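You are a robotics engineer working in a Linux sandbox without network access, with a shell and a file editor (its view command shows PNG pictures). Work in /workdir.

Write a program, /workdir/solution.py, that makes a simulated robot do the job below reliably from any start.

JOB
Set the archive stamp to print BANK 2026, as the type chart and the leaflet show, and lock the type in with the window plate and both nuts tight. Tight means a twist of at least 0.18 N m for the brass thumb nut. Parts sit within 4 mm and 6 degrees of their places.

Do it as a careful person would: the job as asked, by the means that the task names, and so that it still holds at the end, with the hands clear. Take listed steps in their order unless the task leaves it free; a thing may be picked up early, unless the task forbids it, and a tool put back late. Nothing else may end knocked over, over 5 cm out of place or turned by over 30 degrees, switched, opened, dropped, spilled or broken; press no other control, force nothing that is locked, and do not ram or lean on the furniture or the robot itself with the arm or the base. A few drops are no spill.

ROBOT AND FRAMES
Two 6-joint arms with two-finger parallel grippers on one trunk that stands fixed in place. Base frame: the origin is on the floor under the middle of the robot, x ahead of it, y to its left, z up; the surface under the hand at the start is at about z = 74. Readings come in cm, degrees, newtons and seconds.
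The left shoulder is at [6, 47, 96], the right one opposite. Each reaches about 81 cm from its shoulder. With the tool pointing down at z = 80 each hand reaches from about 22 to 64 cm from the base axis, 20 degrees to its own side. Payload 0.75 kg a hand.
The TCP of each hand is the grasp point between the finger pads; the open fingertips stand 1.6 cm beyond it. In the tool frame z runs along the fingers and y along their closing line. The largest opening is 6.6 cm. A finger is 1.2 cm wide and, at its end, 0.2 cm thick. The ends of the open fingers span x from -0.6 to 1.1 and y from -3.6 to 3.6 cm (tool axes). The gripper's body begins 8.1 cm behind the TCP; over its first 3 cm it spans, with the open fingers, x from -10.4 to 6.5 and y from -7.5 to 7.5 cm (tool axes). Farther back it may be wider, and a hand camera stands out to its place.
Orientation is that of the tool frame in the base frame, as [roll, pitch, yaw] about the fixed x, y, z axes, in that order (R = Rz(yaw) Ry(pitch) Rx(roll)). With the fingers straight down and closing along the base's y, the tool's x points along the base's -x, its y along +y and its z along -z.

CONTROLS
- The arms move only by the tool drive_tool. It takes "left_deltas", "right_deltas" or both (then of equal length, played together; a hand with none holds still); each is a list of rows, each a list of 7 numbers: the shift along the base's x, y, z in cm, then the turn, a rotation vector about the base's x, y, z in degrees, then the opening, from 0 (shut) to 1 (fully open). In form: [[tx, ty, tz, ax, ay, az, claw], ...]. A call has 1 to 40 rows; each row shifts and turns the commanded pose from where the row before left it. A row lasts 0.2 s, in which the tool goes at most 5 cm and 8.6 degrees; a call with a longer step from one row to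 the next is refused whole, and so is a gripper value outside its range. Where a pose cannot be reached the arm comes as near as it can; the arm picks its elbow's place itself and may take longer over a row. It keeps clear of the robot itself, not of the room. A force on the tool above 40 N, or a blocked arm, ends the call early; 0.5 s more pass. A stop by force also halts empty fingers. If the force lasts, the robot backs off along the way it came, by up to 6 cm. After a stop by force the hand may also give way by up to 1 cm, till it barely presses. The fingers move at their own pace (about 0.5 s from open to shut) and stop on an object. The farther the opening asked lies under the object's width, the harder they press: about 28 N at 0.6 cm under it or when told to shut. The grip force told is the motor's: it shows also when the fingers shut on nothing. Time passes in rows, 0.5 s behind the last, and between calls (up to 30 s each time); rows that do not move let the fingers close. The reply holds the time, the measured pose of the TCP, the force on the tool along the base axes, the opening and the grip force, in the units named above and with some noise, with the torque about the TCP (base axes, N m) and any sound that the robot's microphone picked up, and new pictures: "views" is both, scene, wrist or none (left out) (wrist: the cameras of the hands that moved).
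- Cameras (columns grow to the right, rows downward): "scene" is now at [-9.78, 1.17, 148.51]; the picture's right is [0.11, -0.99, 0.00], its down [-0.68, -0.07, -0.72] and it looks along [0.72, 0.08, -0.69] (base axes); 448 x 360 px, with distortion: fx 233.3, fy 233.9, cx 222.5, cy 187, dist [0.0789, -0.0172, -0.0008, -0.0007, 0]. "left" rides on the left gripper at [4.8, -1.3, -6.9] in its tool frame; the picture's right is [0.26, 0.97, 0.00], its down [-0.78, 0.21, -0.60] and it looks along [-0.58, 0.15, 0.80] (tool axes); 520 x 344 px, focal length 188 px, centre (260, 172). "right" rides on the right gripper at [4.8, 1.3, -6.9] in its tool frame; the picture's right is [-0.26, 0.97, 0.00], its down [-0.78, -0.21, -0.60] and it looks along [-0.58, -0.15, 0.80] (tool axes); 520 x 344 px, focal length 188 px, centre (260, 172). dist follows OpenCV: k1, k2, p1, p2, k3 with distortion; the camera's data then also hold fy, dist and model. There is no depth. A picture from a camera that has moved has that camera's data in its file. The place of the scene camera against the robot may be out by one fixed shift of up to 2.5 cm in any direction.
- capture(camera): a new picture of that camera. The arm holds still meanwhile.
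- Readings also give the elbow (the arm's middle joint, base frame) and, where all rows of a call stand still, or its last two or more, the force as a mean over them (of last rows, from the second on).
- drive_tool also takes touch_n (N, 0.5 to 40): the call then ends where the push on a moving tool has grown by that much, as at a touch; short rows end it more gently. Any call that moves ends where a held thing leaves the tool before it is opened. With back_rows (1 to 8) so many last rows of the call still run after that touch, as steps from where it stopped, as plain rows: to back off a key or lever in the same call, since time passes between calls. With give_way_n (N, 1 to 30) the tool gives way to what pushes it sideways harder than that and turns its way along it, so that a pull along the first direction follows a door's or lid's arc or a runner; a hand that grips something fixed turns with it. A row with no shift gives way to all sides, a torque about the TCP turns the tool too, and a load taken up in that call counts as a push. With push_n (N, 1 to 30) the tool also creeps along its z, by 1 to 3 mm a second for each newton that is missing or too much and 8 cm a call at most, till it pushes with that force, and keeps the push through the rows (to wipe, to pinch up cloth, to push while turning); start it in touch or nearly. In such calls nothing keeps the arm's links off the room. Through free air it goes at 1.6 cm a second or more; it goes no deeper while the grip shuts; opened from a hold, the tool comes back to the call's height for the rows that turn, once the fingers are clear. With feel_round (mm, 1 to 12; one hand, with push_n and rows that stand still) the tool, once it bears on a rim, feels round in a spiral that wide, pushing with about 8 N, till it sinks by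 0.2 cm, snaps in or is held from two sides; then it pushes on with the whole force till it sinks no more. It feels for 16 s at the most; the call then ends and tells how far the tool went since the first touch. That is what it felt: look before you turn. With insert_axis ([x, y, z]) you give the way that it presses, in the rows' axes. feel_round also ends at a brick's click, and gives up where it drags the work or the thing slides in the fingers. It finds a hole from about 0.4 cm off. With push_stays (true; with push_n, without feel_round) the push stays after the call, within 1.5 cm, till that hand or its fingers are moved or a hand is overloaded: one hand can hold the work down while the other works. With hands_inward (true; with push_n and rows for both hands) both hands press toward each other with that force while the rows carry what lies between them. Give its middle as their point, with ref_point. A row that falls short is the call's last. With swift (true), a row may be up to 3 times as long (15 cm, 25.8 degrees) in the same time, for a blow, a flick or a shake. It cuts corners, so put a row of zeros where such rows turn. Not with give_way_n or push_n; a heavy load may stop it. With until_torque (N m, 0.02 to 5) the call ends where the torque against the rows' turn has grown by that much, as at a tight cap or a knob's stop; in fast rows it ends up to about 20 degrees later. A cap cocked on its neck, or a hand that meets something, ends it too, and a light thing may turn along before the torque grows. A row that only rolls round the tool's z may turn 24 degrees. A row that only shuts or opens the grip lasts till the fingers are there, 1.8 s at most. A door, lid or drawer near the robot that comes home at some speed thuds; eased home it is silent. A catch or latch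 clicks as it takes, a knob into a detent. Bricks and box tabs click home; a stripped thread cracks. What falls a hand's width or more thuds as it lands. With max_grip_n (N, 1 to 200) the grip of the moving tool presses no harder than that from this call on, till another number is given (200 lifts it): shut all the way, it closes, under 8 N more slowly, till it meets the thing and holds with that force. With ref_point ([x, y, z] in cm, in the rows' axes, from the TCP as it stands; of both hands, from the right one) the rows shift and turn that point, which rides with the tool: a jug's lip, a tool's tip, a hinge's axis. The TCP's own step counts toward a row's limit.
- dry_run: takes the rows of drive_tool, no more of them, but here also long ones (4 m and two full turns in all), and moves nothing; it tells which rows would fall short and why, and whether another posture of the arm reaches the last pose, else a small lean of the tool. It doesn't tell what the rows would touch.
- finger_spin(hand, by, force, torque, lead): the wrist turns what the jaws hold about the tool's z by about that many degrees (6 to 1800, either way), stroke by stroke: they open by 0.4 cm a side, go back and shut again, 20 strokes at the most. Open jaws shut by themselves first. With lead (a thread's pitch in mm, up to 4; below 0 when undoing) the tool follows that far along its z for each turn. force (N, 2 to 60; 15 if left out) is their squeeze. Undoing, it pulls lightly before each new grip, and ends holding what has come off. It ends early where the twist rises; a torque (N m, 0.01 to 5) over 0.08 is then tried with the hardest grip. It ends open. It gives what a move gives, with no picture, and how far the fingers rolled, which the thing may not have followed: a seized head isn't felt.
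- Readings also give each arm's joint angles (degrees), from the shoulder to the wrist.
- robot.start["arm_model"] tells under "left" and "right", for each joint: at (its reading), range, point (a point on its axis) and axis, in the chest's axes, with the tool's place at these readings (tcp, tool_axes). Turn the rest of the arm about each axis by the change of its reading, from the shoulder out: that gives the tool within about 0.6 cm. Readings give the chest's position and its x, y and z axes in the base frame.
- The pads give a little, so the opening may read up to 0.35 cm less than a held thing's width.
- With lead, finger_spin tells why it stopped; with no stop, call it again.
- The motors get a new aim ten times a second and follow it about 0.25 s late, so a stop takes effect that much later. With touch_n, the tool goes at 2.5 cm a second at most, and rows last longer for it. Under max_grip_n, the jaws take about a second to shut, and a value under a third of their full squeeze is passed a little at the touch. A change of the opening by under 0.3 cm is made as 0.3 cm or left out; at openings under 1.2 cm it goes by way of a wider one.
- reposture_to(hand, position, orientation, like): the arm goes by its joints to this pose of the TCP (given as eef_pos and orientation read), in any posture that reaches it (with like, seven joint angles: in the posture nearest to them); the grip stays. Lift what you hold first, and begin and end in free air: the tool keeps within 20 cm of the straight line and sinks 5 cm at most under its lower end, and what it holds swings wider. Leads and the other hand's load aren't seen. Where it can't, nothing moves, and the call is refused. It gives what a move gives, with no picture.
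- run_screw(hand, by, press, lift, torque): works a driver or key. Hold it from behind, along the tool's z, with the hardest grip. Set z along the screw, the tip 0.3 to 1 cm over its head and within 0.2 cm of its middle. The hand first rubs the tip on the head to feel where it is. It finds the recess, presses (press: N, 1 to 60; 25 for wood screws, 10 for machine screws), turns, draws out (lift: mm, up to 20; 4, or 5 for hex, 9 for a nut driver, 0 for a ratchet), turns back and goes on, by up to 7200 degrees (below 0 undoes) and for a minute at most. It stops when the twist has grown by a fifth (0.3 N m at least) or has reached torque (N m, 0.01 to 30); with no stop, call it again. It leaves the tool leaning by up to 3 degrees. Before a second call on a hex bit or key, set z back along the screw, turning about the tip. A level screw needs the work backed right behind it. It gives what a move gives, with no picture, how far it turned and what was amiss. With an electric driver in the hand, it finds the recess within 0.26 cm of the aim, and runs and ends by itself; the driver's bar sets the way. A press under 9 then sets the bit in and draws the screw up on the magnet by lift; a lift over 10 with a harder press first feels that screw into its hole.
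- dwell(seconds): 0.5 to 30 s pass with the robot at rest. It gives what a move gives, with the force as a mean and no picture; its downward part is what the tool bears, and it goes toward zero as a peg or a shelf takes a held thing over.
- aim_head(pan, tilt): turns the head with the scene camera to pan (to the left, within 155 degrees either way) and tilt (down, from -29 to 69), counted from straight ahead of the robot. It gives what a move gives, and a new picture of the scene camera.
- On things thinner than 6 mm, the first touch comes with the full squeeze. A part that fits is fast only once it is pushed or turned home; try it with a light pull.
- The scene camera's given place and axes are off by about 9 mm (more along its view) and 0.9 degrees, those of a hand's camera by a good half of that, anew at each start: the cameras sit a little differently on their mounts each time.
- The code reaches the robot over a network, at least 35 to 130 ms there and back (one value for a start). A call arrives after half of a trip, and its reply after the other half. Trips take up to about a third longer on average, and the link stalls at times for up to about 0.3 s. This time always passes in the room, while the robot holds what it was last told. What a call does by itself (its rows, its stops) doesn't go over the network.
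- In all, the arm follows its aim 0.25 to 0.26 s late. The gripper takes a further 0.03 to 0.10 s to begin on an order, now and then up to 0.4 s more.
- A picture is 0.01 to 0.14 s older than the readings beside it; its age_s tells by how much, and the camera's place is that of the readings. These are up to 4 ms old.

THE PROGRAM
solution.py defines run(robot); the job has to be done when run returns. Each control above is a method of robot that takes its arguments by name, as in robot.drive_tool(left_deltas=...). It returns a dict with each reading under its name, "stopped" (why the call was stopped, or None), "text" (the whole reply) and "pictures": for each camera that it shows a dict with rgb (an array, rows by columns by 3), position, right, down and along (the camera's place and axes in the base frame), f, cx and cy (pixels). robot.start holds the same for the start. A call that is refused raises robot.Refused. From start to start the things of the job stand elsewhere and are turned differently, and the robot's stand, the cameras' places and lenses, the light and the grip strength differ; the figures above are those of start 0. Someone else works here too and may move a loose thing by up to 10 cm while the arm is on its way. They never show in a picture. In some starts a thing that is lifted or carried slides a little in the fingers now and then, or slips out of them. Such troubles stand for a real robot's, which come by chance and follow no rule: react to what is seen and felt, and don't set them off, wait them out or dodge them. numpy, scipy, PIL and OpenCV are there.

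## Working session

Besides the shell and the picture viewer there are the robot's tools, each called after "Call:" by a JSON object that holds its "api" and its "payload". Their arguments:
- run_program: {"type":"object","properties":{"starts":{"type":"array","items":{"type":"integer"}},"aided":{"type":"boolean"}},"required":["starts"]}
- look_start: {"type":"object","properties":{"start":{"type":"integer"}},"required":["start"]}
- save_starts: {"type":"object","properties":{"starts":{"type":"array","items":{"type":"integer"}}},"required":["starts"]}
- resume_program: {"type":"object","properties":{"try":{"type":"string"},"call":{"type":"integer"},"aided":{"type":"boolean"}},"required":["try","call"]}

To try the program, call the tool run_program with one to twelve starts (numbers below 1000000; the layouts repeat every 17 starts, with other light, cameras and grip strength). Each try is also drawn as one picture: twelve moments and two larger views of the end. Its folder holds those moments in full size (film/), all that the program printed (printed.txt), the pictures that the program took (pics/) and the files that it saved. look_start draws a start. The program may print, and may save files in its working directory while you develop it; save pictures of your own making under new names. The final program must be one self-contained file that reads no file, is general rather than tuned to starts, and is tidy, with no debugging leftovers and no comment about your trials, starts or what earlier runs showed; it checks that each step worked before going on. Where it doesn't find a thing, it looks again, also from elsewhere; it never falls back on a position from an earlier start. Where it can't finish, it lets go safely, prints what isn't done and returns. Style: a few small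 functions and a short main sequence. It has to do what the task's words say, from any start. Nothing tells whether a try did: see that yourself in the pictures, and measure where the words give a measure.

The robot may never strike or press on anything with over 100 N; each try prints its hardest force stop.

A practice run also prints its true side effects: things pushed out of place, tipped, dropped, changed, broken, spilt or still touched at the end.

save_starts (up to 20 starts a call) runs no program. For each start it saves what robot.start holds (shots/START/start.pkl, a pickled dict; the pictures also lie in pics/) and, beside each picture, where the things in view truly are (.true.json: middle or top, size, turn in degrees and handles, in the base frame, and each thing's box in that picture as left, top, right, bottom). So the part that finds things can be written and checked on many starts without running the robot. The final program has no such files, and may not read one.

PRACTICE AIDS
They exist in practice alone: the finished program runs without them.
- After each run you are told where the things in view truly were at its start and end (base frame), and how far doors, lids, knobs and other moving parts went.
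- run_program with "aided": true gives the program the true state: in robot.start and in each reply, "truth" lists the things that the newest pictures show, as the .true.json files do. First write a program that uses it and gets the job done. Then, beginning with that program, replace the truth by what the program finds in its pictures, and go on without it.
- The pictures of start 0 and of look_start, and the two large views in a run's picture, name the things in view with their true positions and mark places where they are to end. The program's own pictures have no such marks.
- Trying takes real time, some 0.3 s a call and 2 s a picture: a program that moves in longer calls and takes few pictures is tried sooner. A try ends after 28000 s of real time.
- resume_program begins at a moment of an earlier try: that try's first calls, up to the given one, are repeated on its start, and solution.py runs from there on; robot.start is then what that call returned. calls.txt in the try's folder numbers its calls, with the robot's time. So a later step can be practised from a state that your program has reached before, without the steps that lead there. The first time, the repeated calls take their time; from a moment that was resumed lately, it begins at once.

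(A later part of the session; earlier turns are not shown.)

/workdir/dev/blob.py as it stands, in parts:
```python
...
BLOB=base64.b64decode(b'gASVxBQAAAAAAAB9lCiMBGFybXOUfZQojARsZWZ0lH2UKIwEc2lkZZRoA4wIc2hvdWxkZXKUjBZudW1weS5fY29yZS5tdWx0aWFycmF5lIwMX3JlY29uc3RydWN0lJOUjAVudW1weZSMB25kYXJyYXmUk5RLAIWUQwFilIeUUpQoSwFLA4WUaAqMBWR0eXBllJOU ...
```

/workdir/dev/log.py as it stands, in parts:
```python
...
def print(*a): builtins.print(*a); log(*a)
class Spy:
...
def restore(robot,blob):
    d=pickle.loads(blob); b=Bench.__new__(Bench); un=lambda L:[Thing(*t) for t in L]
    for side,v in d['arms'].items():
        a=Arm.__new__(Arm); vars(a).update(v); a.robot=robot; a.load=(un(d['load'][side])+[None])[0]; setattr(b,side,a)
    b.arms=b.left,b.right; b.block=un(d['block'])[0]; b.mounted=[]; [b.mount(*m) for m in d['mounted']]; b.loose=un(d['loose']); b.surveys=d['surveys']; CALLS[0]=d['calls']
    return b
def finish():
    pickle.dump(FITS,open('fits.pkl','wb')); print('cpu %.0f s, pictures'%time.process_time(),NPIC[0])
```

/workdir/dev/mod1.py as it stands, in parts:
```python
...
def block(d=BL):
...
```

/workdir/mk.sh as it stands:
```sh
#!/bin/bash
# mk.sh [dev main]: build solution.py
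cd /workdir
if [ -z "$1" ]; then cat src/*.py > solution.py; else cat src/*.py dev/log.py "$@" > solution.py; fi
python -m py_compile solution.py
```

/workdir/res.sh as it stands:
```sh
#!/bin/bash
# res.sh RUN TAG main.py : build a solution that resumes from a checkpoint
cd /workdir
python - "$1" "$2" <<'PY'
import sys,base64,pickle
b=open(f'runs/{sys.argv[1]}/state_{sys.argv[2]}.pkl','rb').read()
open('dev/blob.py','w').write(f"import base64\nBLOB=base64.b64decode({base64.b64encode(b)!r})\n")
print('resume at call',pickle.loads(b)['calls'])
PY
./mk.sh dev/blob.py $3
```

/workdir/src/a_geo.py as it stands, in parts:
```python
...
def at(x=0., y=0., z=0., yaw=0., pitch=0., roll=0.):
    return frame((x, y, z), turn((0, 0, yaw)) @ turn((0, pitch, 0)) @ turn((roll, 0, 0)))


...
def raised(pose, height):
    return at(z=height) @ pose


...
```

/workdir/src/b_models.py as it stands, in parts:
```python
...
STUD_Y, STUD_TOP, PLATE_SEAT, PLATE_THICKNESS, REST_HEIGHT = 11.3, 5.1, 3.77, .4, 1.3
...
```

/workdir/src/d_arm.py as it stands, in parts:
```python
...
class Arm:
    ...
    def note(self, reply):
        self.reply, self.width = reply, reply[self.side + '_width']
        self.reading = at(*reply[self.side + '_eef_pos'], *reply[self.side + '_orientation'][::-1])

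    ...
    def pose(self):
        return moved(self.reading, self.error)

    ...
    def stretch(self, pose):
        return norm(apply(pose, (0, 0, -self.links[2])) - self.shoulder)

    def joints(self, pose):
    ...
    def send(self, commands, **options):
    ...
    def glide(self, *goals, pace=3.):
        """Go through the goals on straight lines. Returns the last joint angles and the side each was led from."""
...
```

```bash
cd /workdir; cat src/d_arm.py src/e_bench.py
```

```text
# ---------------------------------------------------------------- the arms

TRAVEL_Z = TABLE_Z + 11  # at this height of the TCP, hand and load pass over everything


class Arm:
    """One arm with its camera. Its joints are soft and stick, so each is led by its sag and by its friction."""

    def __init__(self, robot, side):
        self.robot, self.side = robot, side
        model, picture = robot.start['arm_model'][side], robot.start['pictures'][side]
        shoulder, elbow, wrist = np.array(model['point'])[[1, 3, 5]]
        self.shoulder = shoulder + robot.start['chest position']
        self.links = norm([elbow - shoulder, wrist - elbow, model['tcp'] - wrist], axis=1)
        self.sag, self.friction = np.array([0, -1.2, -.5, 0, 0, 0]), np.array([.1, 1.1, .45, .15, .18, .5])
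        self.error = np.zeros(6)  # from the pose that is read to the pose that the camera shows
        self.load, self.hold = None, None  # the thing in the fingers, and its pose in the tool frame
        self.note(robot.start)
        self.opening = min(self.width, 6.6)
        self.told_mount = inv(self.reading) @ told_camera(picture)
        self.mount = true_mount(picture, self.told_mount, self.width)
        self.aim(self.reading)

    def note(self, reply):
        self.reply, self.width = reply, reply[self.side + '_width']
        self.reading = at(*reply[self.side + '_eef_pos'], *reply[self.side + '_orientation'][::-1])

    @property
    def pose(self):
        return moved(self.reading, self.error)

    def look(self):
        picture = self.robot.capture(camera=self.side)['pictures'][self.side]
        self.reading = told_camera(picture) @ inv(self.told_mount)
        view = hand_view(picture, self.pose @ self.mount)
        fingers = np.zeros(view.valid.shape, np.uint8)
        for hull in finger_hulls(self.width):
            cv2.fillConvexPoly(fingers, cv2.convexHull(np.int32(view.pixel(apply(self.pose, hull)).round())), 1)
        view.valid = grow(fingers, 5) == 0
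        return view

    def align(self, view, seen, true):
        """Correct the poses of the hand and its view, so that what was seen at one pose lies at the other."""
        self.error = gap(self.reading, true @ inv(seen) @ self.pose)
        view.pose = self.pose @ self.mount

    def stretch(self, pose):
        return norm(apply(pose, (0, 0, -self.links[2])) - self.shoulder)

    def joints(self, pose):
        upper, fore, hand = self.links
        x, y, z = apply(pose, (0, 0, -hand)) - self.shoulder
        span = np.clip(self.stretch(pose), 5, upper + fore - .1)
        yaw, slope = np.degrees([np.arctan2(y, x), np.arctan2(-z, np.hypot(x, y))])
        rise, fall = (np.degrees(np.arccos((a * a + span * span - b * b) / (2 * a * span)))
                      for a, b in ((upper, fore), (fore, upper)))
        wrist = inv(at(yaw=yaw, pitch=slope + fall)) @ pose @ at(pitch=-90)
        return np.r_[yaw, slope - rise, rise + fall, Rotation.from_matrix(wrist[:3, :3]).as_euler('XYX', degrees=True)]

    def tool(self, q):
        upper, fore, hand = self.links
        return (at(*self.shoulder, q[0], q[1]) @ at(upper, pitch=q[2]) @ at(fore, roll=q[3])
                @ at(pitch=q[4], roll=q[5]) @ at(hand, pitch=90))

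    def reaches(self, pose, limit=59.3):
        pose = moved(pose, -self.error)
        if not 18 < self.stretch(pose) < limit:
            return False
        swivel, bend, roll = self.joints(pose)[3:]
        return abs(swivel) < 110 and 22 < bend < 108 and abs(roll) < 160

    def aim(self, command):
        """Give the commanded pose outright, so that later steps count from a known one."""
        angles = Rotation.from_matrix(command[:3, :3]).as_euler('xyz', degrees=True)
        self.command = command
        self.note(self.robot.reposture_to(hand=self.side, position=list(command[:3, 3]), orientation=list(angles),
                                          like=self.reply[self.side + '_joint angles']))

    def send(self, commands, **options):
        rows = []
        for command in commands:
            step = gap(self.command, command)
            count = int(max(norm(step[:3]) / 4.8, norm(step[3:]) / 8.4)) + 1
            rows += [[*step / count, self.opening / 6.6]] * count
            self.command = command
        for first in range(0, len(rows), 40):
            self.note(self.robot.drive_tool(**{self.side + '_deltas': rows[first:first + 40]}, **options))
            if self.reply['stopped']:
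                reason = self.reply['stopped']
                self.aim(self.reading)
                raise Trouble(reason)

    def glide(self, *goals, pace=3.):
        """Go through the goals on straight lines. Returns the last joint angles and the side each was led from."""
        q = self.joints(self.reading)
        side = np.clip((self.joints(self.command) - q - self.sag) / self.friction, -1, 1)
        commands = []
        for goal in goals:
            first, goal = q, moved(goal, -self.error)
            start, last = self.tool(first), self.joints(goal)
            count = 3 + int(max(norm(goal[:3, 3] - start[:3, 3]) / pace, abs(last - first)[3:].max() / 7) * 1.3)
            for share in (1 - np.cos(np.linspace(0, np.pi, count + 1)[1:])) / 2:
                way = self.tool(first + share * (last - first))
                way[:3, 3] = start[:3, 3] + share * (goal[:3, 3] - start[:3, 3])
                before, q = q, self.joints(way)
                side = np.clip(side + (q - before) / .08, -1, 1)
                commands.append(self.tool(q + self.sag + side * self.friction))
        self.send(commands)
        return q, side

    def move(self, *goals, within=.3, tries=4):
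        """Go through free air, and correct till the hand is that near to the last goal."""
        learnt = self.sag, self.friction
        for count in range(tries):
            before = self.joints(self.reading)
            q, side = self.glide(*goals)
            short = np.clip(q - self.joints(self.reading), -1, 1)
            far = abs(q - before).max() > 8
            self.sag = np.clip(self.sag + short * (.8 if far else .45), -4, 4)
            self.friction = np.clip(self.friction + short * side * (.03 if far else .1), (.08, .8, .3, .1, .1, .1), 1.6)
            goals = goals[-1:]
            miss = norm(gap(self.pose, goals[0]) * (1, 1, .5, .1, .1, .1))
            if miss < within:
                return
            if count and miss > within + 1:
                self.sag, self.friction = learnt
                self.relax()
                raise Trouble(f'the {self.side} hand is held back')

    def nudge(self, shift):
        """A small step on from the last command. The wrist, which sticks least, makes the part across the tool."""
        swing = np.degrees(np.cross(self.command[:3, 2], shift) / self.links[2])
        self.send([moved(self.command, np.r_[shift, swing])] * 2)

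    def travel(self, goal, within=.6):
        """Go up, over and down."""
        corners = [raised(pose, TRAVEL_Z - pose[2, 3]) for pose in (self.pose, goal) if pose[2, 3] < TRAVEL_Z - .5]
        self.move(*corners, goal, within=within)

    def park(self):
        place = at(self.shoulder[0] + 26, self.shoulder[1], TRAVEL_Z + 6) @ DOWN
        if norm(gap(self.pose, place)[:3]) > 5:
            self.travel(place, within=5)

    def roll(self, to, pace=23., **options):
        """Turn the last joint to that angle, or till a given torque. Returns the angle reached."""
        command, angle = self.command, to - self.joints(self.command)[5]
        count = int(abs(angle) / pace) + 1
        rows = [[0, 0, 0, *command[:3, 2] * angle / count, self.opening / 6.6]] * count
        self.note(self.robot.drive_tool(**{self.side + '_deltas': rows}, **options))
        self.command = command @ at(yaw=angle)
        if self.reply['stopped']:
            self.aim(command @ at(yaw=self.joints(self.reading)[5] - self.joints(command)[5]))
        return self.joints(self.reading)[5]

    def relax(self):
        """Stop pressing on anything."""
        self.send([self.tool(self.joints(self.reading) + self.sag)] * 2)

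    def grip(self, opening):
        self.opening = opening
        self.send([self.command] * 3)


# ---------------------------------------------------------------- keeping track of the things

SEEN = .45  # the least score of a match that counts


def upright(pose, z):
    return at(*pose[:2, 3], z, heading(pose))


def viewpoint(arm, x, y, height):
    """The most nearly upright pose of the hand from which its camera sees that place on the table."""
    bearing = np.degrees(np.arctan2(y - arm.shoulder[1], x - arm.shoulder[0]))
    poses = [at(x, y, TABLE_Z, bearing, -tilt) @ at(yaw=-bearing) @ at(2, 0, height) @ DOWN for tilt in range(0, 45, 3)]
    return next((pose for pose in poses if arm.reaches(pose, 58.5)), poses[-1])


class Bench:
    """Both arms, the block with the parts that are mounted on it, and the loose things."""

    def __init__(self, robot):
        self.left, self.right = Arm(robot, 'left'), Arm(robot, 'right')
        self.arms = self.left, self.right
        self.block, self.mounted, self.loose, self.surveys = None, [], [], 0

    def use(self, arm):
        (self.right if arm is self.left else self.left).park()
        return arm

    def mount(self, name, pose):
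        """From now on, count a part at this pose in the block's frame as a piece of the block."""
        self.mounted.append(name)
        self.block.model = Model(self.block.model.faces + placed(MODELS[name].faces, pose))

    def survey(self):
        """Look over the whole table, each time from other places."""
        aside, views = (0, 3, -3)[self.surveys % 3], []
        self.surveys += 1
        for arm, lanes in ((self.right, (-3, -22)), (self.left, (41, 18))):
            self.use(arm)
            for y, way in zip(lanes, (1, -1)):
                for x in (25, 34, 43, 52, 61)[::way]:
                    arm.travel(viewpoint(arm, x - abs(aside), y + aside, 14 + aside / 2), within=1.5)
                    views.append(arm.look())
        block, *things = find_things(views)
        self.loose = [thing for thing in things if thing.score > (.25 if thing.name == 'plate' else SEEN)]
        for thing in self.loose:
            thing.pose = upright(thing.pose, TABLE_Z + REST_HEIGHT * (thing.name == 'plate'))
        if self.block is None:
            self.measure_block(block)

    def measure_block(self, block):
        self.left.travel(viewpoint(self.left, *block.pose[:2, 3], 14))
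        view = self.left.look()
        _, pose = search(view, [(block.model, at())], [block.pose @ at(yaw=yaw) for yaw in range(-8, 9, 2)], 3, 4)[0]
        score, pose = fit(view, block.model, pose, (1, 1, 1, 2, 2, 3), steps=(4, 2, 1))
        if score < SEEN:
            raise Trouble('the stamp block was not found')
        self.block = Thing('block', upright(pose, TABLE_Z))
        self.left.align(view, pose, self.block.pose)

    def sight_block(self, arm, steps=(2, 1)):
        """Take a picture, and correct the hand's pose by the block in it."""
        view = arm.look()
        others = [(arm.load.model, arm.pose @ arm.hold)] if arm.load else []
        score, pose = fit(view, self.block.model, self.block.pose, (.6, .6, .6, .3, .3, 1), others, steps)
        if score < SEEN:
            raise Trouble('the stamp block is not in sight')
        arm.align(view, pose, self.block.pose)
        return view

    def sight_load(self, arm, view=None):
        """Measure how the thing sits in the fingers."""
        view, thing = view or arm.look(), arm.load
        across = abs(arm.hold[1, :3])
        slack = np.r_[.3 - .25 * across, .3 + 3 * across]
        score, pose = fit(view, thing.model, arm.pose @ arm.hold, slack, [self.block.body], (4, 2, 1))
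        if score < (.25 if thing.name == 'spacer' else SEEN) or arm.width < .5:  # the spacer has few marks
            raise Trouble(f'{thing.name} is not in the fingers as it should be')
        arm.hold = inv(arm.pose) @ pose

    def sight(self, arm, thing, anew=False):
        """Take a picture of a loose thing; correct its place, and the height and lean of the hand."""
        view, z = arm.look(), thing.pose[2, 3]
        if anew and thing.name != 'plate':
            match = recognise(view, 'type' if thing.name in STROKES else thing.name, thing.pose[:3, 3])
            if match.name != thing.name or match.score < SEEN:
                raise Trouble(f'{thing.name} is no longer where it was')
            thing.pose = upright(match.pose, z)
        others = [(MODELS['rest'], raised(thing.pose, -REST_HEIGHT))] if thing.name == 'plate' else []
        score, pose = fit(view, thing.model, thing.pose, (1, 1, .4, 1.5, 1.5, 6), others, (8, 4, 2, 1) if others and anew else (2, 1))
        if score < SEEN:
            raise Trouble(f'{thing.name} is no longer where it was')
        thing.pose = upright(pose, z)
        arm.align(view, pose, thing.pose)

    def find(self, name, arm):
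        matches = [thing for thing in self.loose if thing.name == name]
        if not matches:
            raise Trouble(f'{name} was not found')
        return min(matches, key=lambda thing: -thing.score if name == 'spacer' else norm(thing.pose[:3, 3] - arm.shoulder))
```

```bash
cd /workdir; cat src/f_handle.py src/g_job.py dev/log.py dev/r1.py dev/r3.py
```

```text
# ---------------------------------------------------------------- taking things and putting them down

def grip_pose(name, yaw, tilt=0):
    """A pose of the tool, in the frame of the thing, that holds it. At yaw 0 the fingers close along its y."""
    pad_height = {'nut': .95, 'plate': .3, 'spacer': 1.75}.get(name, 1.9)
    off_centre = 2.5 * (name == 'plate')  # so that the camera sees an end of the window from above
    return at(z=pad_height, yaw=yaw) @ at(-off_centre, pitch=tilt) @ at(.1, 0, 1) @ DOWN


def span(thing, grip):
    """How wide the thing is between the fingers."""
    if thing.name in WIDTH:
        return 2.2 if abs(grip[0, 1]) > .7 else WIDTH[thing.name]
    return 2.6 if thing.name == 'nut' else 4.6


def hand_outline(opening):
    """Points on the outside of the fingers, the gripper's body and the camera, in the tool frame."""
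    edges = [((x0, s * (opening / 2 + .3), 1.6), (x1, s * (opening / 2 + 1.8), -3))
             for s in (-1, 1) for x0, x1 in ((-.3, -1.2), (.75, 2))]
    edges += [((x, -7.5, -8.1), (x, 7.5, -8.1)) for x in (-10.4, -5, 2, 6.5)] + [((7.5, -3.5, -6), (7.5, 3.5, -6))]
    return np.concatenate([np.linspace(a, b, 10) for a, b in edges])


def is_free(bench, thing, pose, opening):
    """Whether the hand at that pose keeps clear of the table and of all other things."""
    points = apply(pose, hand_outline(opening))
    others = [other for other in (bench.block, *bench.loose) if other is not thing]
    return points[:, 2].min() > TABLE_Z and not any(other.blocks(points) for other in others)


def can_take(bench, arm, thing, pose, grip):
    tool = pose @ grip
    return (arm.reaches(tool) and arm.reaches(tool @ at(z=-7), 60) and arm.reaches(raised(tool, 6), 60)
            and is_free(bench, thing, tool, span(thing, grip) + 1.4))


def grasp(arm, thing, tool):
    """Go down to that pose, shut the fingers, which square the thing up between them, and lift it."""
    arm.move(tool @ at(z=-2), tool, within=.15)
    arm.grip(0)
    grip = inv(thing.pose) @ arm.pose
    if not -.5 < arm.width - span(thing, grip) < .25:
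        raise Trouble(f'the fingers missed {thing.name}')
    skew = (np.degrees(np.arctan2(grip[1, 1], grip[0, 1])) + 45) % 90 - 45
    arm.load, arm.hold = thing, inv(grip) @ at(yaw=skew)
    arm.hold[1, 3] = 0
    arm.move(raised(arm.pose, 3.5), within=1)


def take(bench, arm, thing, grip):
    def tool():
        """A round thing keeps the heading that the grip was chosen for."""
        return at(*thing.pose[:3, 3], planned if thing.name == 'nut' else heading(thing.pose)) @ grip

    planned = heading(thing.pose)
    bench.use(arm).opening = min(span(thing, grip) + 1.6, 6.6)
    arm.travel(tool() @ at(z=-7.5))
    bench.sight(arm, thing, anew=True)
    arm.move(tool() @ at(z=-3.5))
    bench.sight(arm, thing)
    bench.loose.remove(thing)
    grasp(arm, thing, tool())


def press_down(arm, pose, depth=.5):
    """Lower the load to a pose and on, till something bears it. Returns how far above the pose it stays."""
    for count in (1, 2, 3):
        arm.glide(raised(pose, -depth * count) @ inv(arm.hold), pace=1)
        above = (arm.pose @ arm.hold)[2, 3] - pose[2, 3]
        if above > .3 - depth * count:
            break
    return above


def let_go(arm, room=1.4):
    arm.relax()
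    thing, thing.pose = arm.load, arm.pose @ arm.hold
    arm.load = None
    arm.grip(min(arm.width + room, 6.6))
    arm.move(arm.pose @ at(z=-4), within=1)
    return thing


def put_down(bench, arm, pose):
    arm.travel(raised(pose, 1.5) @ inv(arm.hold), within=.4)
    bench.sight_load(arm)
    press_down(arm, pose)
    thing = let_go(arm, 1.8)
    thing.pose = upright(thing.pose, TABLE_Z)
    bench.loose.append(thing)


def free_poses(bench, thing):
    """Places on the table with room round them, those in front of the block first."""
    places = np.array([(x, y, TABLE_Z) for x in range(27, 61, 2) for y in range(-31, 50, 2)], float)
    room = np.min([other.distance(places) for other in (bench.block, *bench.loose) if other is not thing], 0)
    places = places[room > 4]
    places = places[np.argsort(norm(places[:, :2] - (33, 1), axis=1))[:25]]
    return [at(*place, yaw) for place in places for yaw in sorted(range(-180, 180, 15), key=abs)]


def put_aside(bench, arm):
    for pose in free_poses(bench, arm.load):
        if can_take(bench, arm, arm.load, pose, inv(arm.hold)):
            return put_down(bench, arm, pose)
    raise Trouble(f'there is no room for {arm.load.name}')


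def relay(bench, thing, arm, wanted):
    """Set the thing down at a place from which that arm can take it with one of the wanted grips."""
    def awkwardness(helper, yaw, tilt):
        swivel, _, roll = helper.joints(thing.pose @ grip_pose(thing.name, yaw, tilt))[3:]
        return abs(tilt) + abs((yaw + 45) % 90 - 45) * (thing.name != 'nut') + abs(swivel) / 10 + abs(roll) / 20

    yaws = range(0, 360, 15) if thing.name == 'nut' else [yaw + skew for yaw in range(0, 360, 90) for skew in (-16, -8, 0, 8, 16)]
    ways = [(helper, yaw, tilt) for helper in (bench.right, bench.left) for yaw in yaws for tilt in range(-44, 45, 4)]
    targets = [pose for pose in free_poses(bench, thing) if any(arm.reaches(pose @ grip, 58.5) for grip in wanted)]
    for helper, yaw, tilt in sorted(ways, key=lambda way: awkwardness(*way)):
        if can_take(bench, helper, thing, thing.pose, grip_pose(thing.name, yaw, tilt)):
            squared = grip_pose(thing.name, yaw if thing.name == 'nut' else round(yaw / 90) * 90, tilt)
            for pose in targets:
                if can_take(bench, helper, thing, pose, squared):
                    take(bench, helper, thing, grip_pose(thing.name, yaw, tilt))
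                    return put_down(bench, helper, at(*pose[:3, 3], heading(pose @ squared @ helper.hold)))
    raise Trouble(f'{thing.name} is out of reach')


def fetch(bench, name, arm, yaws):
    """Get the thing upright into that hand, with the tool turned against it by one of the yaws."""
    wanted = [grip_pose(name, yaw) for yaw in yaws]
    if arm.load and (name == 'plate' or any(is_near(inv(arm.hold), grip, .7, .7, .6, 10) for grip in wanted)):
        return
    for holder in bench.arms:
        if holder.load:
            put_aside(bench, holder)
    thing = bench.find(name, arm)
    for _ in range(3):
        for grip in wanted:
            if can_take(bench, arm, thing, thing.pose, grip):
                return take(bench, arm, thing, at(y=.3 * (name == 'spacer')) @ grip)
        relay(bench, thing, arm, wanted)
    raise Trouble(f'{name} could not be brought into reach')


# ---------------------------------------------------------------- the job

ROW = ('B', 'A', 'N', 'K', 'spacer', '2', '0', '2', '6')  # from the right end of the channel


def hover(bench, arm, pose, height):
    """Bring the load to just over its place on the block, measuring both on the way."""
    arm.travel(raised(pose, height + 2.3) @ inv(arm.hold))
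    bench.sight_load(arm, bench.sight_block(arm, (8, 4, 2, 1)))
    arm.move(raised(pose, height) @ inv(arm.hold), within=.15)
    bench.sight_load(arm, bench.sight_block(arm))


def leave_seated(bench, arm, place):
    """Let go of a part and check that it lies at that place on the block; if not, take it up again."""
    seat, grip = bench.block.pose @ place, inv(arm.hold)
    thing = let_go(arm)
    view = bench.sight_block(arm)
    if thing.name == 'plate':
        wrong, slack = [at(z=.6), at(z=1.3), at(z=1.8)], (.2, .3, .3, 2, .3, 1)
    else:
        wrong, slack = [at(x, 0, .35, pitch=pitch) for x in (-.3, .3) for pitch in (-13, 13)], (.2, .3, .2, 2, 2, 2)
    guesses = [seat, thing.pose] + [seat @ offset for offset in wrong]
    score, thing.pose = max((fit(view, thing.model, guess, slack, [bench.block.body]) for guess in guesses), key=lambda match: match[0])
    print('SET', thing.name, '%.2f' % score, gap(seat, thing.pose))
    if score < SEEN:
        raise Trouble(f'{thing.name} is not to be seen on the block')
    if not is_near(seat, thing.pose, .4, .5, .4, 8):
        grasp(arm, thing, upright(thing.pose, thing.pose[2, 3]) @ grip)
        raise Trouble(f'{thing.name} did not lie in its place')
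    bench.mount(thing.name, place)


def set_type(bench, name):
    """Dip the front edge of the foot into the channel, draw it against the wall, straighten up and slide it home."""
    arm, half, depth = bench.left, WIDTH[name] / 2, RIM - FLOOR
    start = sum(WIDTH[other] for other in bench.mounted) - HALF_LENGTH
    aside = min(.4, HALF_LENGTH - start - 2 * half - .2)

    def piece(x, y, z, tilt):
        return bench.block.pose @ at(x - HALF_WIDTH, start + half + y, FLOOR + z, pitch=-tilt, roll=-2) @ at(1.5)

    fetch(bench, name, arm, [-90])
    hover(bench, arm, piece(.4, .5, depth, 10), .6)
    for way in ((.4, aside, depth + .4, 10), (.4, aside, -.25, 10), (-.35, aside, -.25, 10), (-.35, aside, -.25, 0), (0, -.4, -.1, 0)):
        arm.glide(piece(*way) @ inv(arm.hold), pace=.5)
    above = press_down(arm, piece(0, -.3, 0, 0))
    print('  above %.2f' % above)
    if above > .4:
        raise Trouble(f'{name} does not go into the channel')
    leave_seated(bench, arm, at(0, start + half, FLOOR))


def set_plate(bench):
    """Hook a corner of the window over the end of the row, draw it against the row, level the plate and press it down."""
    arm, top = bench.left, FLOOR + 2.55 - PLATE_SEAT

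    def plate(x, y, z, pitch=0, roll=0):
        return bench.block.pose @ at(x - 1.1, y + HALF_LENGTH, PLATE_SEAT + z, 0, pitch, roll) @ at(1.1, -HALF_LENGTH)

    def lead(*ways):
        """Returns where the plate has got to, counted from its seat."""
        for way in ways:
            arm.glide(plate(*way) @ inv(arm.hold), pace=.5)
        print('  plate', np.array(way), gap(plate(0, 0, 0), arm.pose @ arm.hold))
        return gap(plate(0, 0, 0), arm.pose @ arm.hold)

    fetch(bench, 'plate', arm, [-90])
    hover(bench, arm, plate(.35, .3, top, 9, -1.5), .7)
    middle = lead((.35, .3, top - .4, 9, -1.5), (.3, -.55, top - .4, 9, -1.5))[1] + .3  # the window is longer than the row
    lead((.3, middle - .2, top - .4, 9), (-.3, middle - .2, top - .4, 9), (-.3, middle - .1, top - .5))
    for y in middle + np.array([0, .25, -.25, .5]):
        if lead((-.1, y, top - .4), (-.05, y, .4))[2] < .95:
            break
    for x in (0, -.35, .35):
        if lead((x, y, -.3), (x, y, -.7))[2] < .35:
            return leave_seated(bench, arm, at(z=PLATE_SEAT))
    raise Trouble('the plate does not go down over the type and the studs')


def start_nut(bench, arm, stud):
    """Press a nut onto the end of the stud and turn it in by half a turn."""
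    bearing = np.degrees(np.arctan2(*(stud[:3, 3] - arm.shoulder)[1::-1]))
    fetch(bench, 'nut', arm, sorted(range(-180, 180, 15), key=abs))
    tools = [at(*stud[:3, 3], bearing, -tilt) @ at(0, 0, 2, 45) @ DOWN for tilt in np.arange(0, 12, .5)]
    tool = next((tool for tool in tools if arm.reaches(tool, 59.7)), tools[-1])
    pose = frame(stud[:3, 3], (tool @ arm.hold)[:3, :3])
    hover(bench, arm, pose, .7)
    arm.move(frame(raised(stud, .4)[:3, 3] - tool[:3, :3] @ arm.hold[:3, 3], tool[:3, :3]), within=.1)
    arm.glide(raised(arm.pose, -1.6), pace=.5)
    print('  pressed', gap(stud, arm.pose @ arm.hold))
    turned = arm.roll(160, 12, until_torque=.15) + 45
    print('  turned', turned, gap(stud, arm.pose @ arm.hold))
    nut, nut.pose = arm.load, raised(stud, -.3 - turned / 3600)
    arm.relax()
    arm.load = None
    return nut


def regrip_nut(bench, arm, nut, angle=-160):
    """Open the fingers, turn them back to that angle and shut them round the middle of the nut."""
    arm.grip(3.8)
    arm.roll(angle)
    for _ in range(3):
        view = arm.look()
        score, seen = fit(view, nut.model, nut.pose, (.3, .3, .02, .3, .3, .1), [bench.block.body])
        if score < SEEN:
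            raise Trouble('the nut is not on its stud')
        arm.align(view, frame(seen[:3, 3]), frame(nut.pose[:3, 3]))
        goal = frame(nut.pose[:3, 3] - arm.pose[:3, :3] @ (.05, 0, 1.95), arm.pose[:3, :3])
        print('   nut %.2f' % score, gap(nut.pose, seen)[:3], gap(arm.pose, goal)[:3])
        if norm(gap(arm.pose, goal)[:3]) < .16:
            break
        arm.move(goal, within=.1)
    arm.grip(0)
    if not 2.1 < arm.width < 2.8:
        raise Trouble('the fingers missed the nut')


def recover(bench):
    """Raise the hands. Unless one of them still holds its thing, look over the table again."""
    for arm in bench.arms:
        if not arm.load or arm.width < .5:
            arm.load = None
            arm.grip(min(arm.width + 1.4, 6.6))
        if arm.pose[2, 3] < TRAVEL_Z - 2:
            arm.move(raised(arm.pose, 4), within=1)
    if not any(arm.load for arm in bench.arms):
        bench.survey()


def attempt(bench, step, *details):
    for count in range(5):
        try:
            if count:
                recover(bench)
            return step(bench, *details)
        except Trouble as trouble:
            print(f'Trouble: {trouble}.')
    raise Trouble('no way round it was found')


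# ======== DEV ========
import pickle, time, os, builtins, traceback
np.set_printoptions(precision=2,suppress=True,linewidth=250,formatter={'float':'{:.2f}'.format})
exec(open('/workdir/dev/show.py').read()) if False else None
LOG=open('dev.txt','w'); FITS=[]; NPIC=[0]; CALLS=[0]; TRUTH={}; QUIET=[0]
def log(*a): builtins.print(f'[{CALLS[0]}]',*a,file=LOG,flush=True)
def print(*a): builtins.print(*a); log(*a)
class Spy:
    def __init__(s,r): s._r=r; s.start=r.start; s.Refused=r.Refused
    def __getattr__(s,n):
        f=getattr(s._r,n)
        def g(**k):
            r=f(**k); CALLS[0]+=1
            if r.get('truth'): TRUTH['now']=r['truth']
            if r.get('stopped') or 'sound' in r['text']: log(n,'STOPPED',r.get('stopped'),r['text'].split('head pan')[-1][18:300].replace('\n',' | '))
            return r
        return g
def wrap(cls,name,after):
    f=getattr(cls,name)
    def g(s,*a,**k):
        r=f(s,*a,**k); after(s,r,*a,**k); return r
    setattr(cls,name,g)
wrap(Arm,'glide',lambda s,r,*g,**k: log(' ',s.side[0],'to',g[-1][:3,3],'off',-gap(s.pose,g[-1]),'w',s.width,'sag',s.sag,'fr',s.friction))
wrap(Arm,'align',lambda s,r,*a: log('   error',s.side[0],s.error))
wrap(Arm,'grip',lambda s,r,o: log('   grip',o,s.width))
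wrap(Arm,'roll',lambda s,r,to,*a,**k: log('   roll',to,k,'-> %.1f'%r,'Tz',s.reply[s.side+'_torque'][2],'w',s.width,s.pose[:3,3]))
def _looked(s,v):
    NPIC[0]+=1; v.n=CALLS[0]
wrap(Arm,'look',_looked)
MOUNTS=[]
wrap(Bench,'mount',lambda s,r,n,p: MOUNTS.append((n,p)))
def mname(o): return ([n for n,m in MODELS.items() if m is o]+['block'])[0]
_fit=fit
def fit(view,model,guess,slack,others=(),*a,**k):
    score,pose=_fit(view,model,guess,slack,others,*a,**k)
    name=[mname(model)]
    if name and hasattr(view,'n') and not QUIET[0]:
        log('   fit',name[0],'%.2f'%score,gap(at(),inv(guess)@pose))
        FITS.append(dict(n=view.n,name=name[0],rgb=np.uint8(np.clip(view.rgb,0,255)),valid=np.packbits(view.valid),pose=view.pose,lens=view.lens,guess=guess,slack=slack,out=pose,score=score,args=(a,k),
                         others=[(mname(o),p) for o,p in others],mounts=list(MOUNTS)))
    return score,pose
_recognise=recognise
def recognise(*a,**k):
    QUIET[0]+=1; t=_recognise(*a,**k); QUIET[0]-=1
    log('   recognise',t.name,'%.2f'%t.score,t.pose[:3,3],'%.0f'%heading(t.pose)); return t
_find_things=find_things
def find_things(views):
    pickle.dump([(np.uint8(np.clip(v.rgb,0,255)),v.valid,v.pose,v.lens) for v in views],open(f'survey{CALLS[0]}.pkl','wb'))
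    return _find_things(views)
def checkpoint(bench,tag):
    arms={a.side:{k:v for k,v in vars(a).items() if k not in ('robot','load','reply')} for a in (bench.left,bench.right)}
    pack=lambda L:[(t.name,t.pose,t.score) for t in L]
    pickle.dump(dict(arms=arms,load={a.side:pack([a.load] if a.load else []) for a in (bench.left,bench.right)},block=pack([bench.block]),mounted=MOUNTS,loose=pack(bench.loose),calls=CALLS[0],surveys=bench.surveys),open(f'state_{tag}.pkl','wb'))
    log('CHECKPOINT',tag)
def restore(robot,blob):
    d=pickle.loads(blob); b=Bench.__new__(Bench); un=lambda L:[Thing(*t) for t in L]
    for side,v in d['arms'].items():
        a=Arm.__new__(Arm); vars(a).update(v); a.robot=robot; a.load=(un(d['load'][side])+[None])[0]; setattr(b,side,a)
    b.arms=b.left,b.right; b.block=un(d['block'])[0]; b.mounted=[]; [b.mount(*m) for m in d['mounted']]; b.loose=un(d['loose']); b.surveys=d['surveys']; CALLS[0]=d['calls']
    return b
def finish():
    pickle.dump(FITS,open('fits.pkl','wb')); print('cpu %.0f s, pictures'%time.process_time(),NPIC[0])
def truth(arm,y):
    if 'now' not in TRUTH: return
    arm.look()
    t=min((t for t in TRUTH['now'] if 'nut' in t['name']),key=lambda t:abs(t['centre'][1]-y)+abs(t['centre'][0]-45)); print('   true',t['centre'],t['yaw'],t['tilt'],t['foot_top_z'])
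def nut_test(bench,arm,side):
    stud=bench.block.pose@at(0,side*STUD_Y,STUD_TOP)
    nut=start_nut(bench,arm,stud); truth(arm,stud[1,3])
    for k in range(9):
        regrip_nut(bench,arm,nut)
        q=arm.roll(160,23 if k<4 else 10,until_torque=.15); print('stroke',k,q,arm.reply[arm.side+'_torque'],gap(nut.pose,arm.pose)[:3]); truth(arm,stud[1,3])
        nut.pose=raised(nut.pose,-(q+160)/3600)
        if q<150: break
    regrip_nut(bench,arm,nut,-45)
    checkpoint(bench,'seat%d'%side)
    arm.grip(3.8); arm.move(raised(arm.pose,5),within=1)
def run(robot):
    robot=Spy(robot)
    try:
        bench=Bench(robot); bench.survey(); checkpoint(bench,'0')
        print(' '.join('%s:%.2f'%(t.name,t.score) for t in bench.loose))
        for k,name in enumerate(ROW):
            attempt(bench,set_type,name); checkpoint(bench,k+1)
        attempt(bench,set_plate); checkpoint(bench,'p')
        nut_test(bench,bench.right,-1); checkpoint(bench,'n')
        nut_test(bench,bench.left,1)
    except Exception: print(traceback.format_exc())
    finish()
def truth(arm,y):
    if 'now' not in TRUTH: return
    arm.look()
    t=min((t for t in TRUTH['now'] if 'nut' in t['name']),key=lambda t:abs(t['centre'][1]-y)+abs(t['centre'][0]-45)); b=[t for t in TRUTH['now'] if 'block' in t['name']]
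    print('   true',t['centre'],t['yaw'],t['tilt'],t['foot_top_z'],[(t['centre'],t['yaw'],t['tilt']) for t in b])
def over(bench,arm,stud):
    bearing = np.degrees(np.arctan2(*(stud[:3, 3] - arm.shoulder)[1::-1]))
    fetch(bench, 'nut', arm, sorted(range(-180, 180, 15), key=abs))
    tools = [at(*stud[:3, 3], bearing, -tilt) @ at(0, 0, 2, 45) @ DOWN for tilt in np.arange(0, 12, .5)]
    tool = next((tool for tool in tools if arm.reaches(tool, 59.7)), tools[-1])
    pose = frame(stud[:3, 3], (tool @ arm.hold)[:3, :3])
    hover(bench, arm, pose, 1)
def run(robot):
    robot=Spy(robot)
    try:
        bench=restore(robot,BLOB); arm=bench.right; side=-1
        stud=bench.block.pose@at(0,side*STUD_Y,STUD_TOP)
        if not arm.load: over(bench,arm,stud); checkpoint(bench,'over')
        def place(): return (arm.pose @ arm.hold)[:3,3] - stud[:3,3]
        along,across=arm.pose[:3,0]*(1,1,0),arm.pose[:3,1]*(1,1,0)
        def show(t): print(t,np.array([place()@along,place()@across,place()[2]]),arm.width)
        start=OFF[0]*along+OFF[1]*across
        arm.glide(at(*(start+(0,0,.5)-place()))@arm.pose,pace=.5); show('glide')
        stalls=0
        for k in range(25):
            before=place()
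            arm.nudge(np.r_[.7*(start-before)[:2],-.15]); show('down')
            stalls=stalls+1 if before[2]-place()[2]<.06 else 0
            if stalls==4: break
        truth(arm,stud[1,3]); top=place()[2]
        for s in np.arange(1,-1.5,-.2):
            arm.nudge(np.r_[.6*(s*OFF[0]*along+OFF[1]*across-place())[:2],0]); show('slide %.2f'%(s*OFF[0]))
            if place()[2]<top-.15: break
        truth(arm,stud[1,3])
        for k in range(4): arm.nudge((0,0,-.2)); show('press')
        truth(arm,stud[1,3])
    except Exception: print(traceback.format_exc())
    finish()
OFF=(.5,0)
```

```bash
cd /workdir; ls runs | tail -30; cat dev/r4.py dev/r5.py; tail -60 runs/024*/printed.txt
```

```text
008_start1
008_start2
009_start1
009_start2
009_start6
009_start9
010_start1
011_start1
012_start1
013_start1
014_start1
015_start1
016_start1
017_start1
018_start1
019_start1
019_start2
019_start6
019_start9
020_start1
020_start10
020_start6
020_start9
021_start1
022_start1
022_start10
022_start6
022_start9
023_start10
024_start10
def roll(arm, angle, pace=23.5, **options):
    count = int(abs(angle) / pace) + 1
    before=arm.joints(arm.reading)[5]; aim=arm.command
    r=arm.robot.drive_tool(**{arm.side + '_deltas': [[0, 0, 0, *arm.command[:3, 2] * angle / count, arm.opening / 6.6]] * count}, **options)
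    arm.note(r)
    arm.command = aim @ at(yaw=angle)
    print('roll %.0f -> %.1f (%.0f)'%(before,arm.joints(arm.reading)[5],arm.joints(arm.command)[5]),'Tz',r[arm.side+'_torque'][2],'w',arm.width,(inv(STUD)@arm.pose)[:3,3],'t',r['time'],r['text'].split('head pan')[1][18:120],str(r['stopped'])[:50])
    if r['stopped']:
        if 'left the tool' in r['stopped'] or 'limit' in r['stopped']: raise Trouble(r['stopped'])
        sync(arm,aim@at(yaw=arm.joints(arm.reading)[5]-arm.joints(aim)[5]))
    return r['stopped']
def sync(arm,pose):
    arm.note(arm.robot.reposture_to(hand=arm.side,position=list(pose[:3,3]),orientation=list(Rotation.from_matrix(pose[:3,:3]).as_euler('xyz',degrees=True)),like=arm.reply[arm.side+'_joint angles']))
    arm.command=pose
def truth(arm):
    arm.look()
    t=min((t for t in TRUTH['now'] if 'nut' in t['name']),key=lambda t:abs(t['centre'][1]-21)); print('   true',t['centre'],t['yaw'],t['tilt'],t['foot_top_z'])
def run(robot):
    global STUD
    robot=Spy(robot)
    try:
        bench=restore(robot,BLOB); arm=bench.left; side=1
        STUD=stud = bench.block.pose @ at(0, side * STUD_Y, STUD_TOP)
        def nut(x,y,z):
            axes = (at(yaw=-90*side) @ DOWN)[:3,:3]
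            return frame(apply(stud,(x,y,z)) - axes @ arm.hold[:3,3], axes)
        roll(arm,165-arm.joints(arm.command)[5],12,until_torque=.15)
        arm.glide(raised(arm.pose,1.2)); print('pull',(inv(STUD)@arm.pose)[:3,3]); truth(arm); arm.relax()
        for k in range(9):
            arm.grip(3.6)
            roll(arm,-160-arm.joints(arm.command)[5]); arm.grip(0)
            st=roll(arm,320,23.5 if k<5 else 12,until_torque=.15); truth(arm)
            if st: break
        checkpoint(bench,'seat')
        arm.grip(3.6); roll(arm,-arm.joints(arm.command)[5]); arm.grip(0)
        for k in range(14):
            roll(arm,2 if k<8 else 5); truth(arm)
    except Exception: print(traceback.format_exc())
    finish()
def run(robot):
    robot=Spy(robot)
    try:
        bench=Bench(robot); bench.survey()
        for arm,side in ((bench.left,1),(bench.right,-1)):
            bench.use(arm); arm.opening=3.6
            stud=bench.block.pose@at(0,side*STUD_Y,STUD_TOP)
            bearing=np.degrees(np.arctan2(*(stud[:3,3]-arm.shoulder)[1::-1]))
            def tool(z):
                for tilt in range(12):
                    t=at(*stud[:3,3]+(0,0,z),bearing,-tilt)@at(yaw=45)@DOWN
                    if arm.reaches(t,59.7): return t
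            arm.travel(tool(5)); bench.sight_block(arm,(8,4,2,1)); arm.move(tool(2.3),within=.15); bench.sight_block(arm)
            A=[];B=[]
            for q in (-135,-45,45,135):
                arm.roll(q); v=arm.look(); sc,p=fit(v,bench.block.model,bench.block.pose,(.6,.6,.6,1,1,1),(),(4,2,1))
                d=apply(p,(0,side*STUD_Y,STUD_TOP))-stud[:3,3]
                print(arm.side,q,'%.2f'%sc,'stud seen off',d,'in tool',d@arm.pose[:3,:3],gap(bench.block.pose,p)[3:],'lean %.1f'%lean(arm.pose))
                A.append(d@arm.pose[:3,:3])
            print('  mean in tool',np.mean(A,0),'mount',gap(arm.told_mount,arm.mount))
            arm.roll(-45)
    except Exception: print(traceback.format_exc())
    finish()
glide [0.49 0.07 0.21] 2.42
down [0.50 0.04 0.24] 2.42
down [0.47 -0.01 0.30] 2.42
down [0.50 -0.16 0.33] 2.42
down [0.55 -0.11 -0.04] 2.42
down [0.52 0.01 0.09] 2.42
down [0.47 -0.04 0.18] 2.42
down [0.47 -0.04 0.20] 2.42
down [0.42 -0.07 0.21] 2.42
   true [45.1, -1.7, 80.0] -171.0 4 [79.3, 80.6] [([45.0, 9.9, 76.6], -90.0, 0)]
slide 0.50 [0.53 0.19 0.07] 2.42
slide 0.40 [0.45 0.10 0.10] 2.42
slide 0.30 [0.36 0.03 0.20] 2.42
slide 0.20 [0.30 -0.05 0.25] 2.42
slide 0.10 [0.08 -0.10 0.02] 2.42
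   true [45.1, -1.3, 79.8] -171.0 5 [79.1, 80.5] [([45.0, 9.9, 76.6], -90.0, 0)]
press [0.03 -0.13 -0.06] 2.42
press [0.02 -0.13 -0.04] 2.42
press [-0.01 -0.16 -0.06] 2.42
press [-0.07 -0.18 -0.09] 2.42
   true [45.1, -1.2, 79.7] -169.0 4 [79.0, 80.4] [([45.0, 9.9, 76.6], -90.0, 0)]
cpu 0 s, pictures 3
```

```bash
cd /workdir; for s in 1 9 10; do echo == $s; grep -v "^SET\|above\|plate \[" runs/022_start$s/printed.txt | cut -c1-170 | head -70; done
```

```text
== 1
plate:0.57 2:0.84 N:0.88 5:0.80 B:0.80 spacer:0.78 0:0.82 nut:0.84 2:0.84 A:0.83 nut:0.87 6:0.77 X:0.82 K:0.78
  pressed [0.03 0.01 -0.56 1.53 -1.50 96.77]
  turned 204.39478730463767 [-0.06 -0.20 -0.69 -1.37 -1.26 -111.93]
   true [44.9, -1.4, 79.3] -38.0 0 [78.7, 79.8]
   nut 0.77 [0.04 -0.04 0.02] [-0.04 -0.02 0.36]
   nut 0.77 [-0.01 0.01 -0.00] [0.01 -0.06 0.02]
stroke 0 159.28047355834127 [-0.11, -0.13, 0.04] [-0.06 -0.04 1.89]
   true [44.9, -1.3, 79.2] 1.0 0 [78.6, 79.7]
   nut 0.79 [-0.01 0.06 0.01] [-0.02 -0.10 -0.11]
stroke 1 159.29400870773134 [-0.28, 0.34, 0.05] [-0.04 -0.03 1.89]
   true [44.9, -1.3, 79.1] 45.0 0 [78.5, 79.6]
   nut 0.77 [0.00 0.04 -0.01] [0.06 -0.03 0.07]
stroke 2 159.22434473453302 [0.26, -0.15, 0.04] [-0.09 -0.20 1.63]
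   true [44.9, -1.4, 79.0] 83.0 0 [78.5, 79.6]
   nut 0.74 [-0.01 -0.09 -0.01] [-0.03 -0.10 -0.20]
   nut 0.77 [0.00 0.00 0.01] [0.03 -0.05 -0.00]
stroke 3 158.80809604961706 [0.04, 0.11, 0.04] [-0.03 -0.09 1.92]
   true [44.9, -1.3, 78.9] 123.0 0 [78.4, 79.5]
   nut 0.73 [0.02 -0.02 -0.01] [-0.24 -0.32 -1.34]
   nut 0.74 [0.02 0.03 -0.02] [-0.00 -0.07 0.01]
stroke 4 159.2841120626671 [0.18, -0.17, 0.02] [-0.04 -0.05 1.77]
   true [44.9, -1.3, 78.8] 171.0 0 [78.3, 79.4]
   nut 0.73 [-0.02 0.01 0.00] [-0.01 0.07 0.18]
   nut 0.70 [0.01 -0.01 -0.05] [0.03 -0.06 0.12]
stroke 5 159.45483543511713 [-0.2, 0.47, 0.07] [-0.09 -0.12 1.48]
   true [44.9, -1.4, 78.7] -156.0 0 [78.2, 79.3]
   nut 0.71 [-0.03 -0.02 0.02] [0.04 -0.06 0.21]
   nut 0.72 [0.04 -0.02 0.01] [-0.01 -0.13 -0.01]
stroke 6 -98.25337876981018 [0.09, -0.09, 0.0] [0.04 0.06 2.57]
   true [45.0, -1.2, 79.3] 158.0 2 [78.7, 79.9]
   nut 0.62 [0.17 0.08 -0.00] [-0.02 0.04 -0.27]
   nut 0.65 [-0.01 0.03 -0.00] [-0.29 -0.26 -0.59]
   nut 0.62 [-0.01 -0.03 -0.00] [-0.05 -0.14 0.03]
  pressed [0.24 -0.12 -0.25 -1.24 -1.21 14.12]
  turned 204.36807937537057 [-0.39 -0.58 -0.65 -0.32 0.27 168.63]
   true [44.6, 20.8, 79.7] -27.0 8 [78.9, 80.4]
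Traceback (most recent call last):
  File "solution.py", line 1127, in run
    nut_test(bench,bench.left,1)
    ~~~~~~~~^^^^^^^^^^^^^^^^^^^^
  File "solution.py", line 1111, in nut_test
    regrip_nut(bench,arm,nut)
    ~~~~~~~~~~^^^^^^^^^^^^^^^
  File "solution.py", line 1006, in regrip_nut
    raise Trouble('the nut is not on its stud')
<run_path>.Trouble: the nut is not on its stud

cpu 34 s, pictures 119
== 9
plate:0.48 N:0.84 5:0.82 B:0.81 2:0.79 0:0.82 spacer:0.78 A:0.87 2:0.81 nut:0.89 6:0.82 nut:0.88 X:0.84 K:0.82
Trouble: 6 does not go into the channel.
Trouble: the fingers missed plate.
solution.py:456: RuntimeWarning: Mean of empty slice.
  r, g, b = (channel[v - 3:v + 4, u - 3:u + 4].mean() for channel in (red, green, blue))
numpy/_core/_methods.py:144: RuntimeWarning: invalid value encountered in d
  ret = ret.dtype.type(ret / rcount)
Trouble: plate is no longer where it was.
Trouble: plate is out of reach.
Trouble: the fingers missed plate.
Trouble: plate is out of reach.
Traceback (most recent call last):
  File "solution.py", line 1125, in run
    attempt(bench,set_plate); checkpoint(bench,'p')
    ~~~~~~~^^^^^^^^^^^^^^^^^
  File "solution.py", line 1038, in attempt
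    raise Trouble('no way round it was found')
<run_path>.Trouble: no way round it was found

cpu 58 s, pictures 165
== 10
plate:0.50 N:0.85 2:0.86 B:0.85 5:0.83 spacer:0.45 0:0.84 spacer:0.48 spacer:0.78 nut:0.90 A:0.82 6:0.79 X:0.85 K:0.85 2:0.85 nut:0.94
Trouble: B is no longer where it was.
solution.py:456: RuntimeWarning: Mean of empty slice.
  r, g, b = (channel[v - 3:v + 4, u - 3:u + 4].mean() for channel in (red, green, blue))
numpy/_core/_methods.py:144: RuntimeWarning: invalid value encountered in d
  ret = ret.dtype.type(ret / rcount)
Trouble: spacer does not go into the channel.
  pressed [0.24 0.20 -0.02 0.76 -5.18 90.24]
  turned 204.5223334150616 [0.55 -0.80 -0.31 3.88 0.24 -109.18]
   true [45.6, -1.9, 80.0] -4.0 20 [78.9, 81.1]
Traceback (most recent call last):
  File "solution.py", line 1126, in run
    nut_test(bench,bench.right,-1); checkpoint(bench,'n')
    ~~~~~~~~^^^^^^^^^^^^^^^^^^^^^^
  File "solution.py", line 1111, in nut_test
    regrip_nut(bench,arm,nut)
    ~~~~~~~~~~^^^^^^^^^^^^^^^
  File "solution.py", line 1006, in regrip_nut
    raise Trouble('the nut is not on its stud')
<run_path>.Trouble: the nut is not on its stud

cpu 40 s, pictures 113
```

```bash
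cd /workdir; cat > dev/r6.py <<'EOF'
def run(robot):
    robot=Spy(robot)
    try:
        bench=restore(robot,BLOB); arm=bench.right; side=-1
        stud=bench.block.pose@at(0,side*STUD_Y,STUD_TOP)
        def place(): return (arm.pose @ arm.hold)[:3,3] - stud[:3,3]
        def show(t): print(t,place(),'cmd',arm.joints(arm.command),'lead',arm.joints(arm.command)-arm.joints(arm.reading),'q',np.array(arm.reply['right_joint angles'])[[0,1,3,5]],'st %.2f'%arm.stretch(arm.command),np.array(arm.reply['right_ft_force']))
        print(arm.sag,arm.friction)
        arm.glide(raised(arm.pose,4)); show('up')
        arm.glide(raised(arm.pose,-1),pace=.5); show('dn')
        for k in range(16):
            arm.send([raised(arm.command,-.15)]*2); show('step')
        for k in range(3):
            arm.note(robot.dwell(seconds=1)); show('dwell')
    except Exception: print(traceback.format_exc())
    finish()
EOF
./res.sh 023_start10 over dev/r6.py
```

```text
resume at call 417
```

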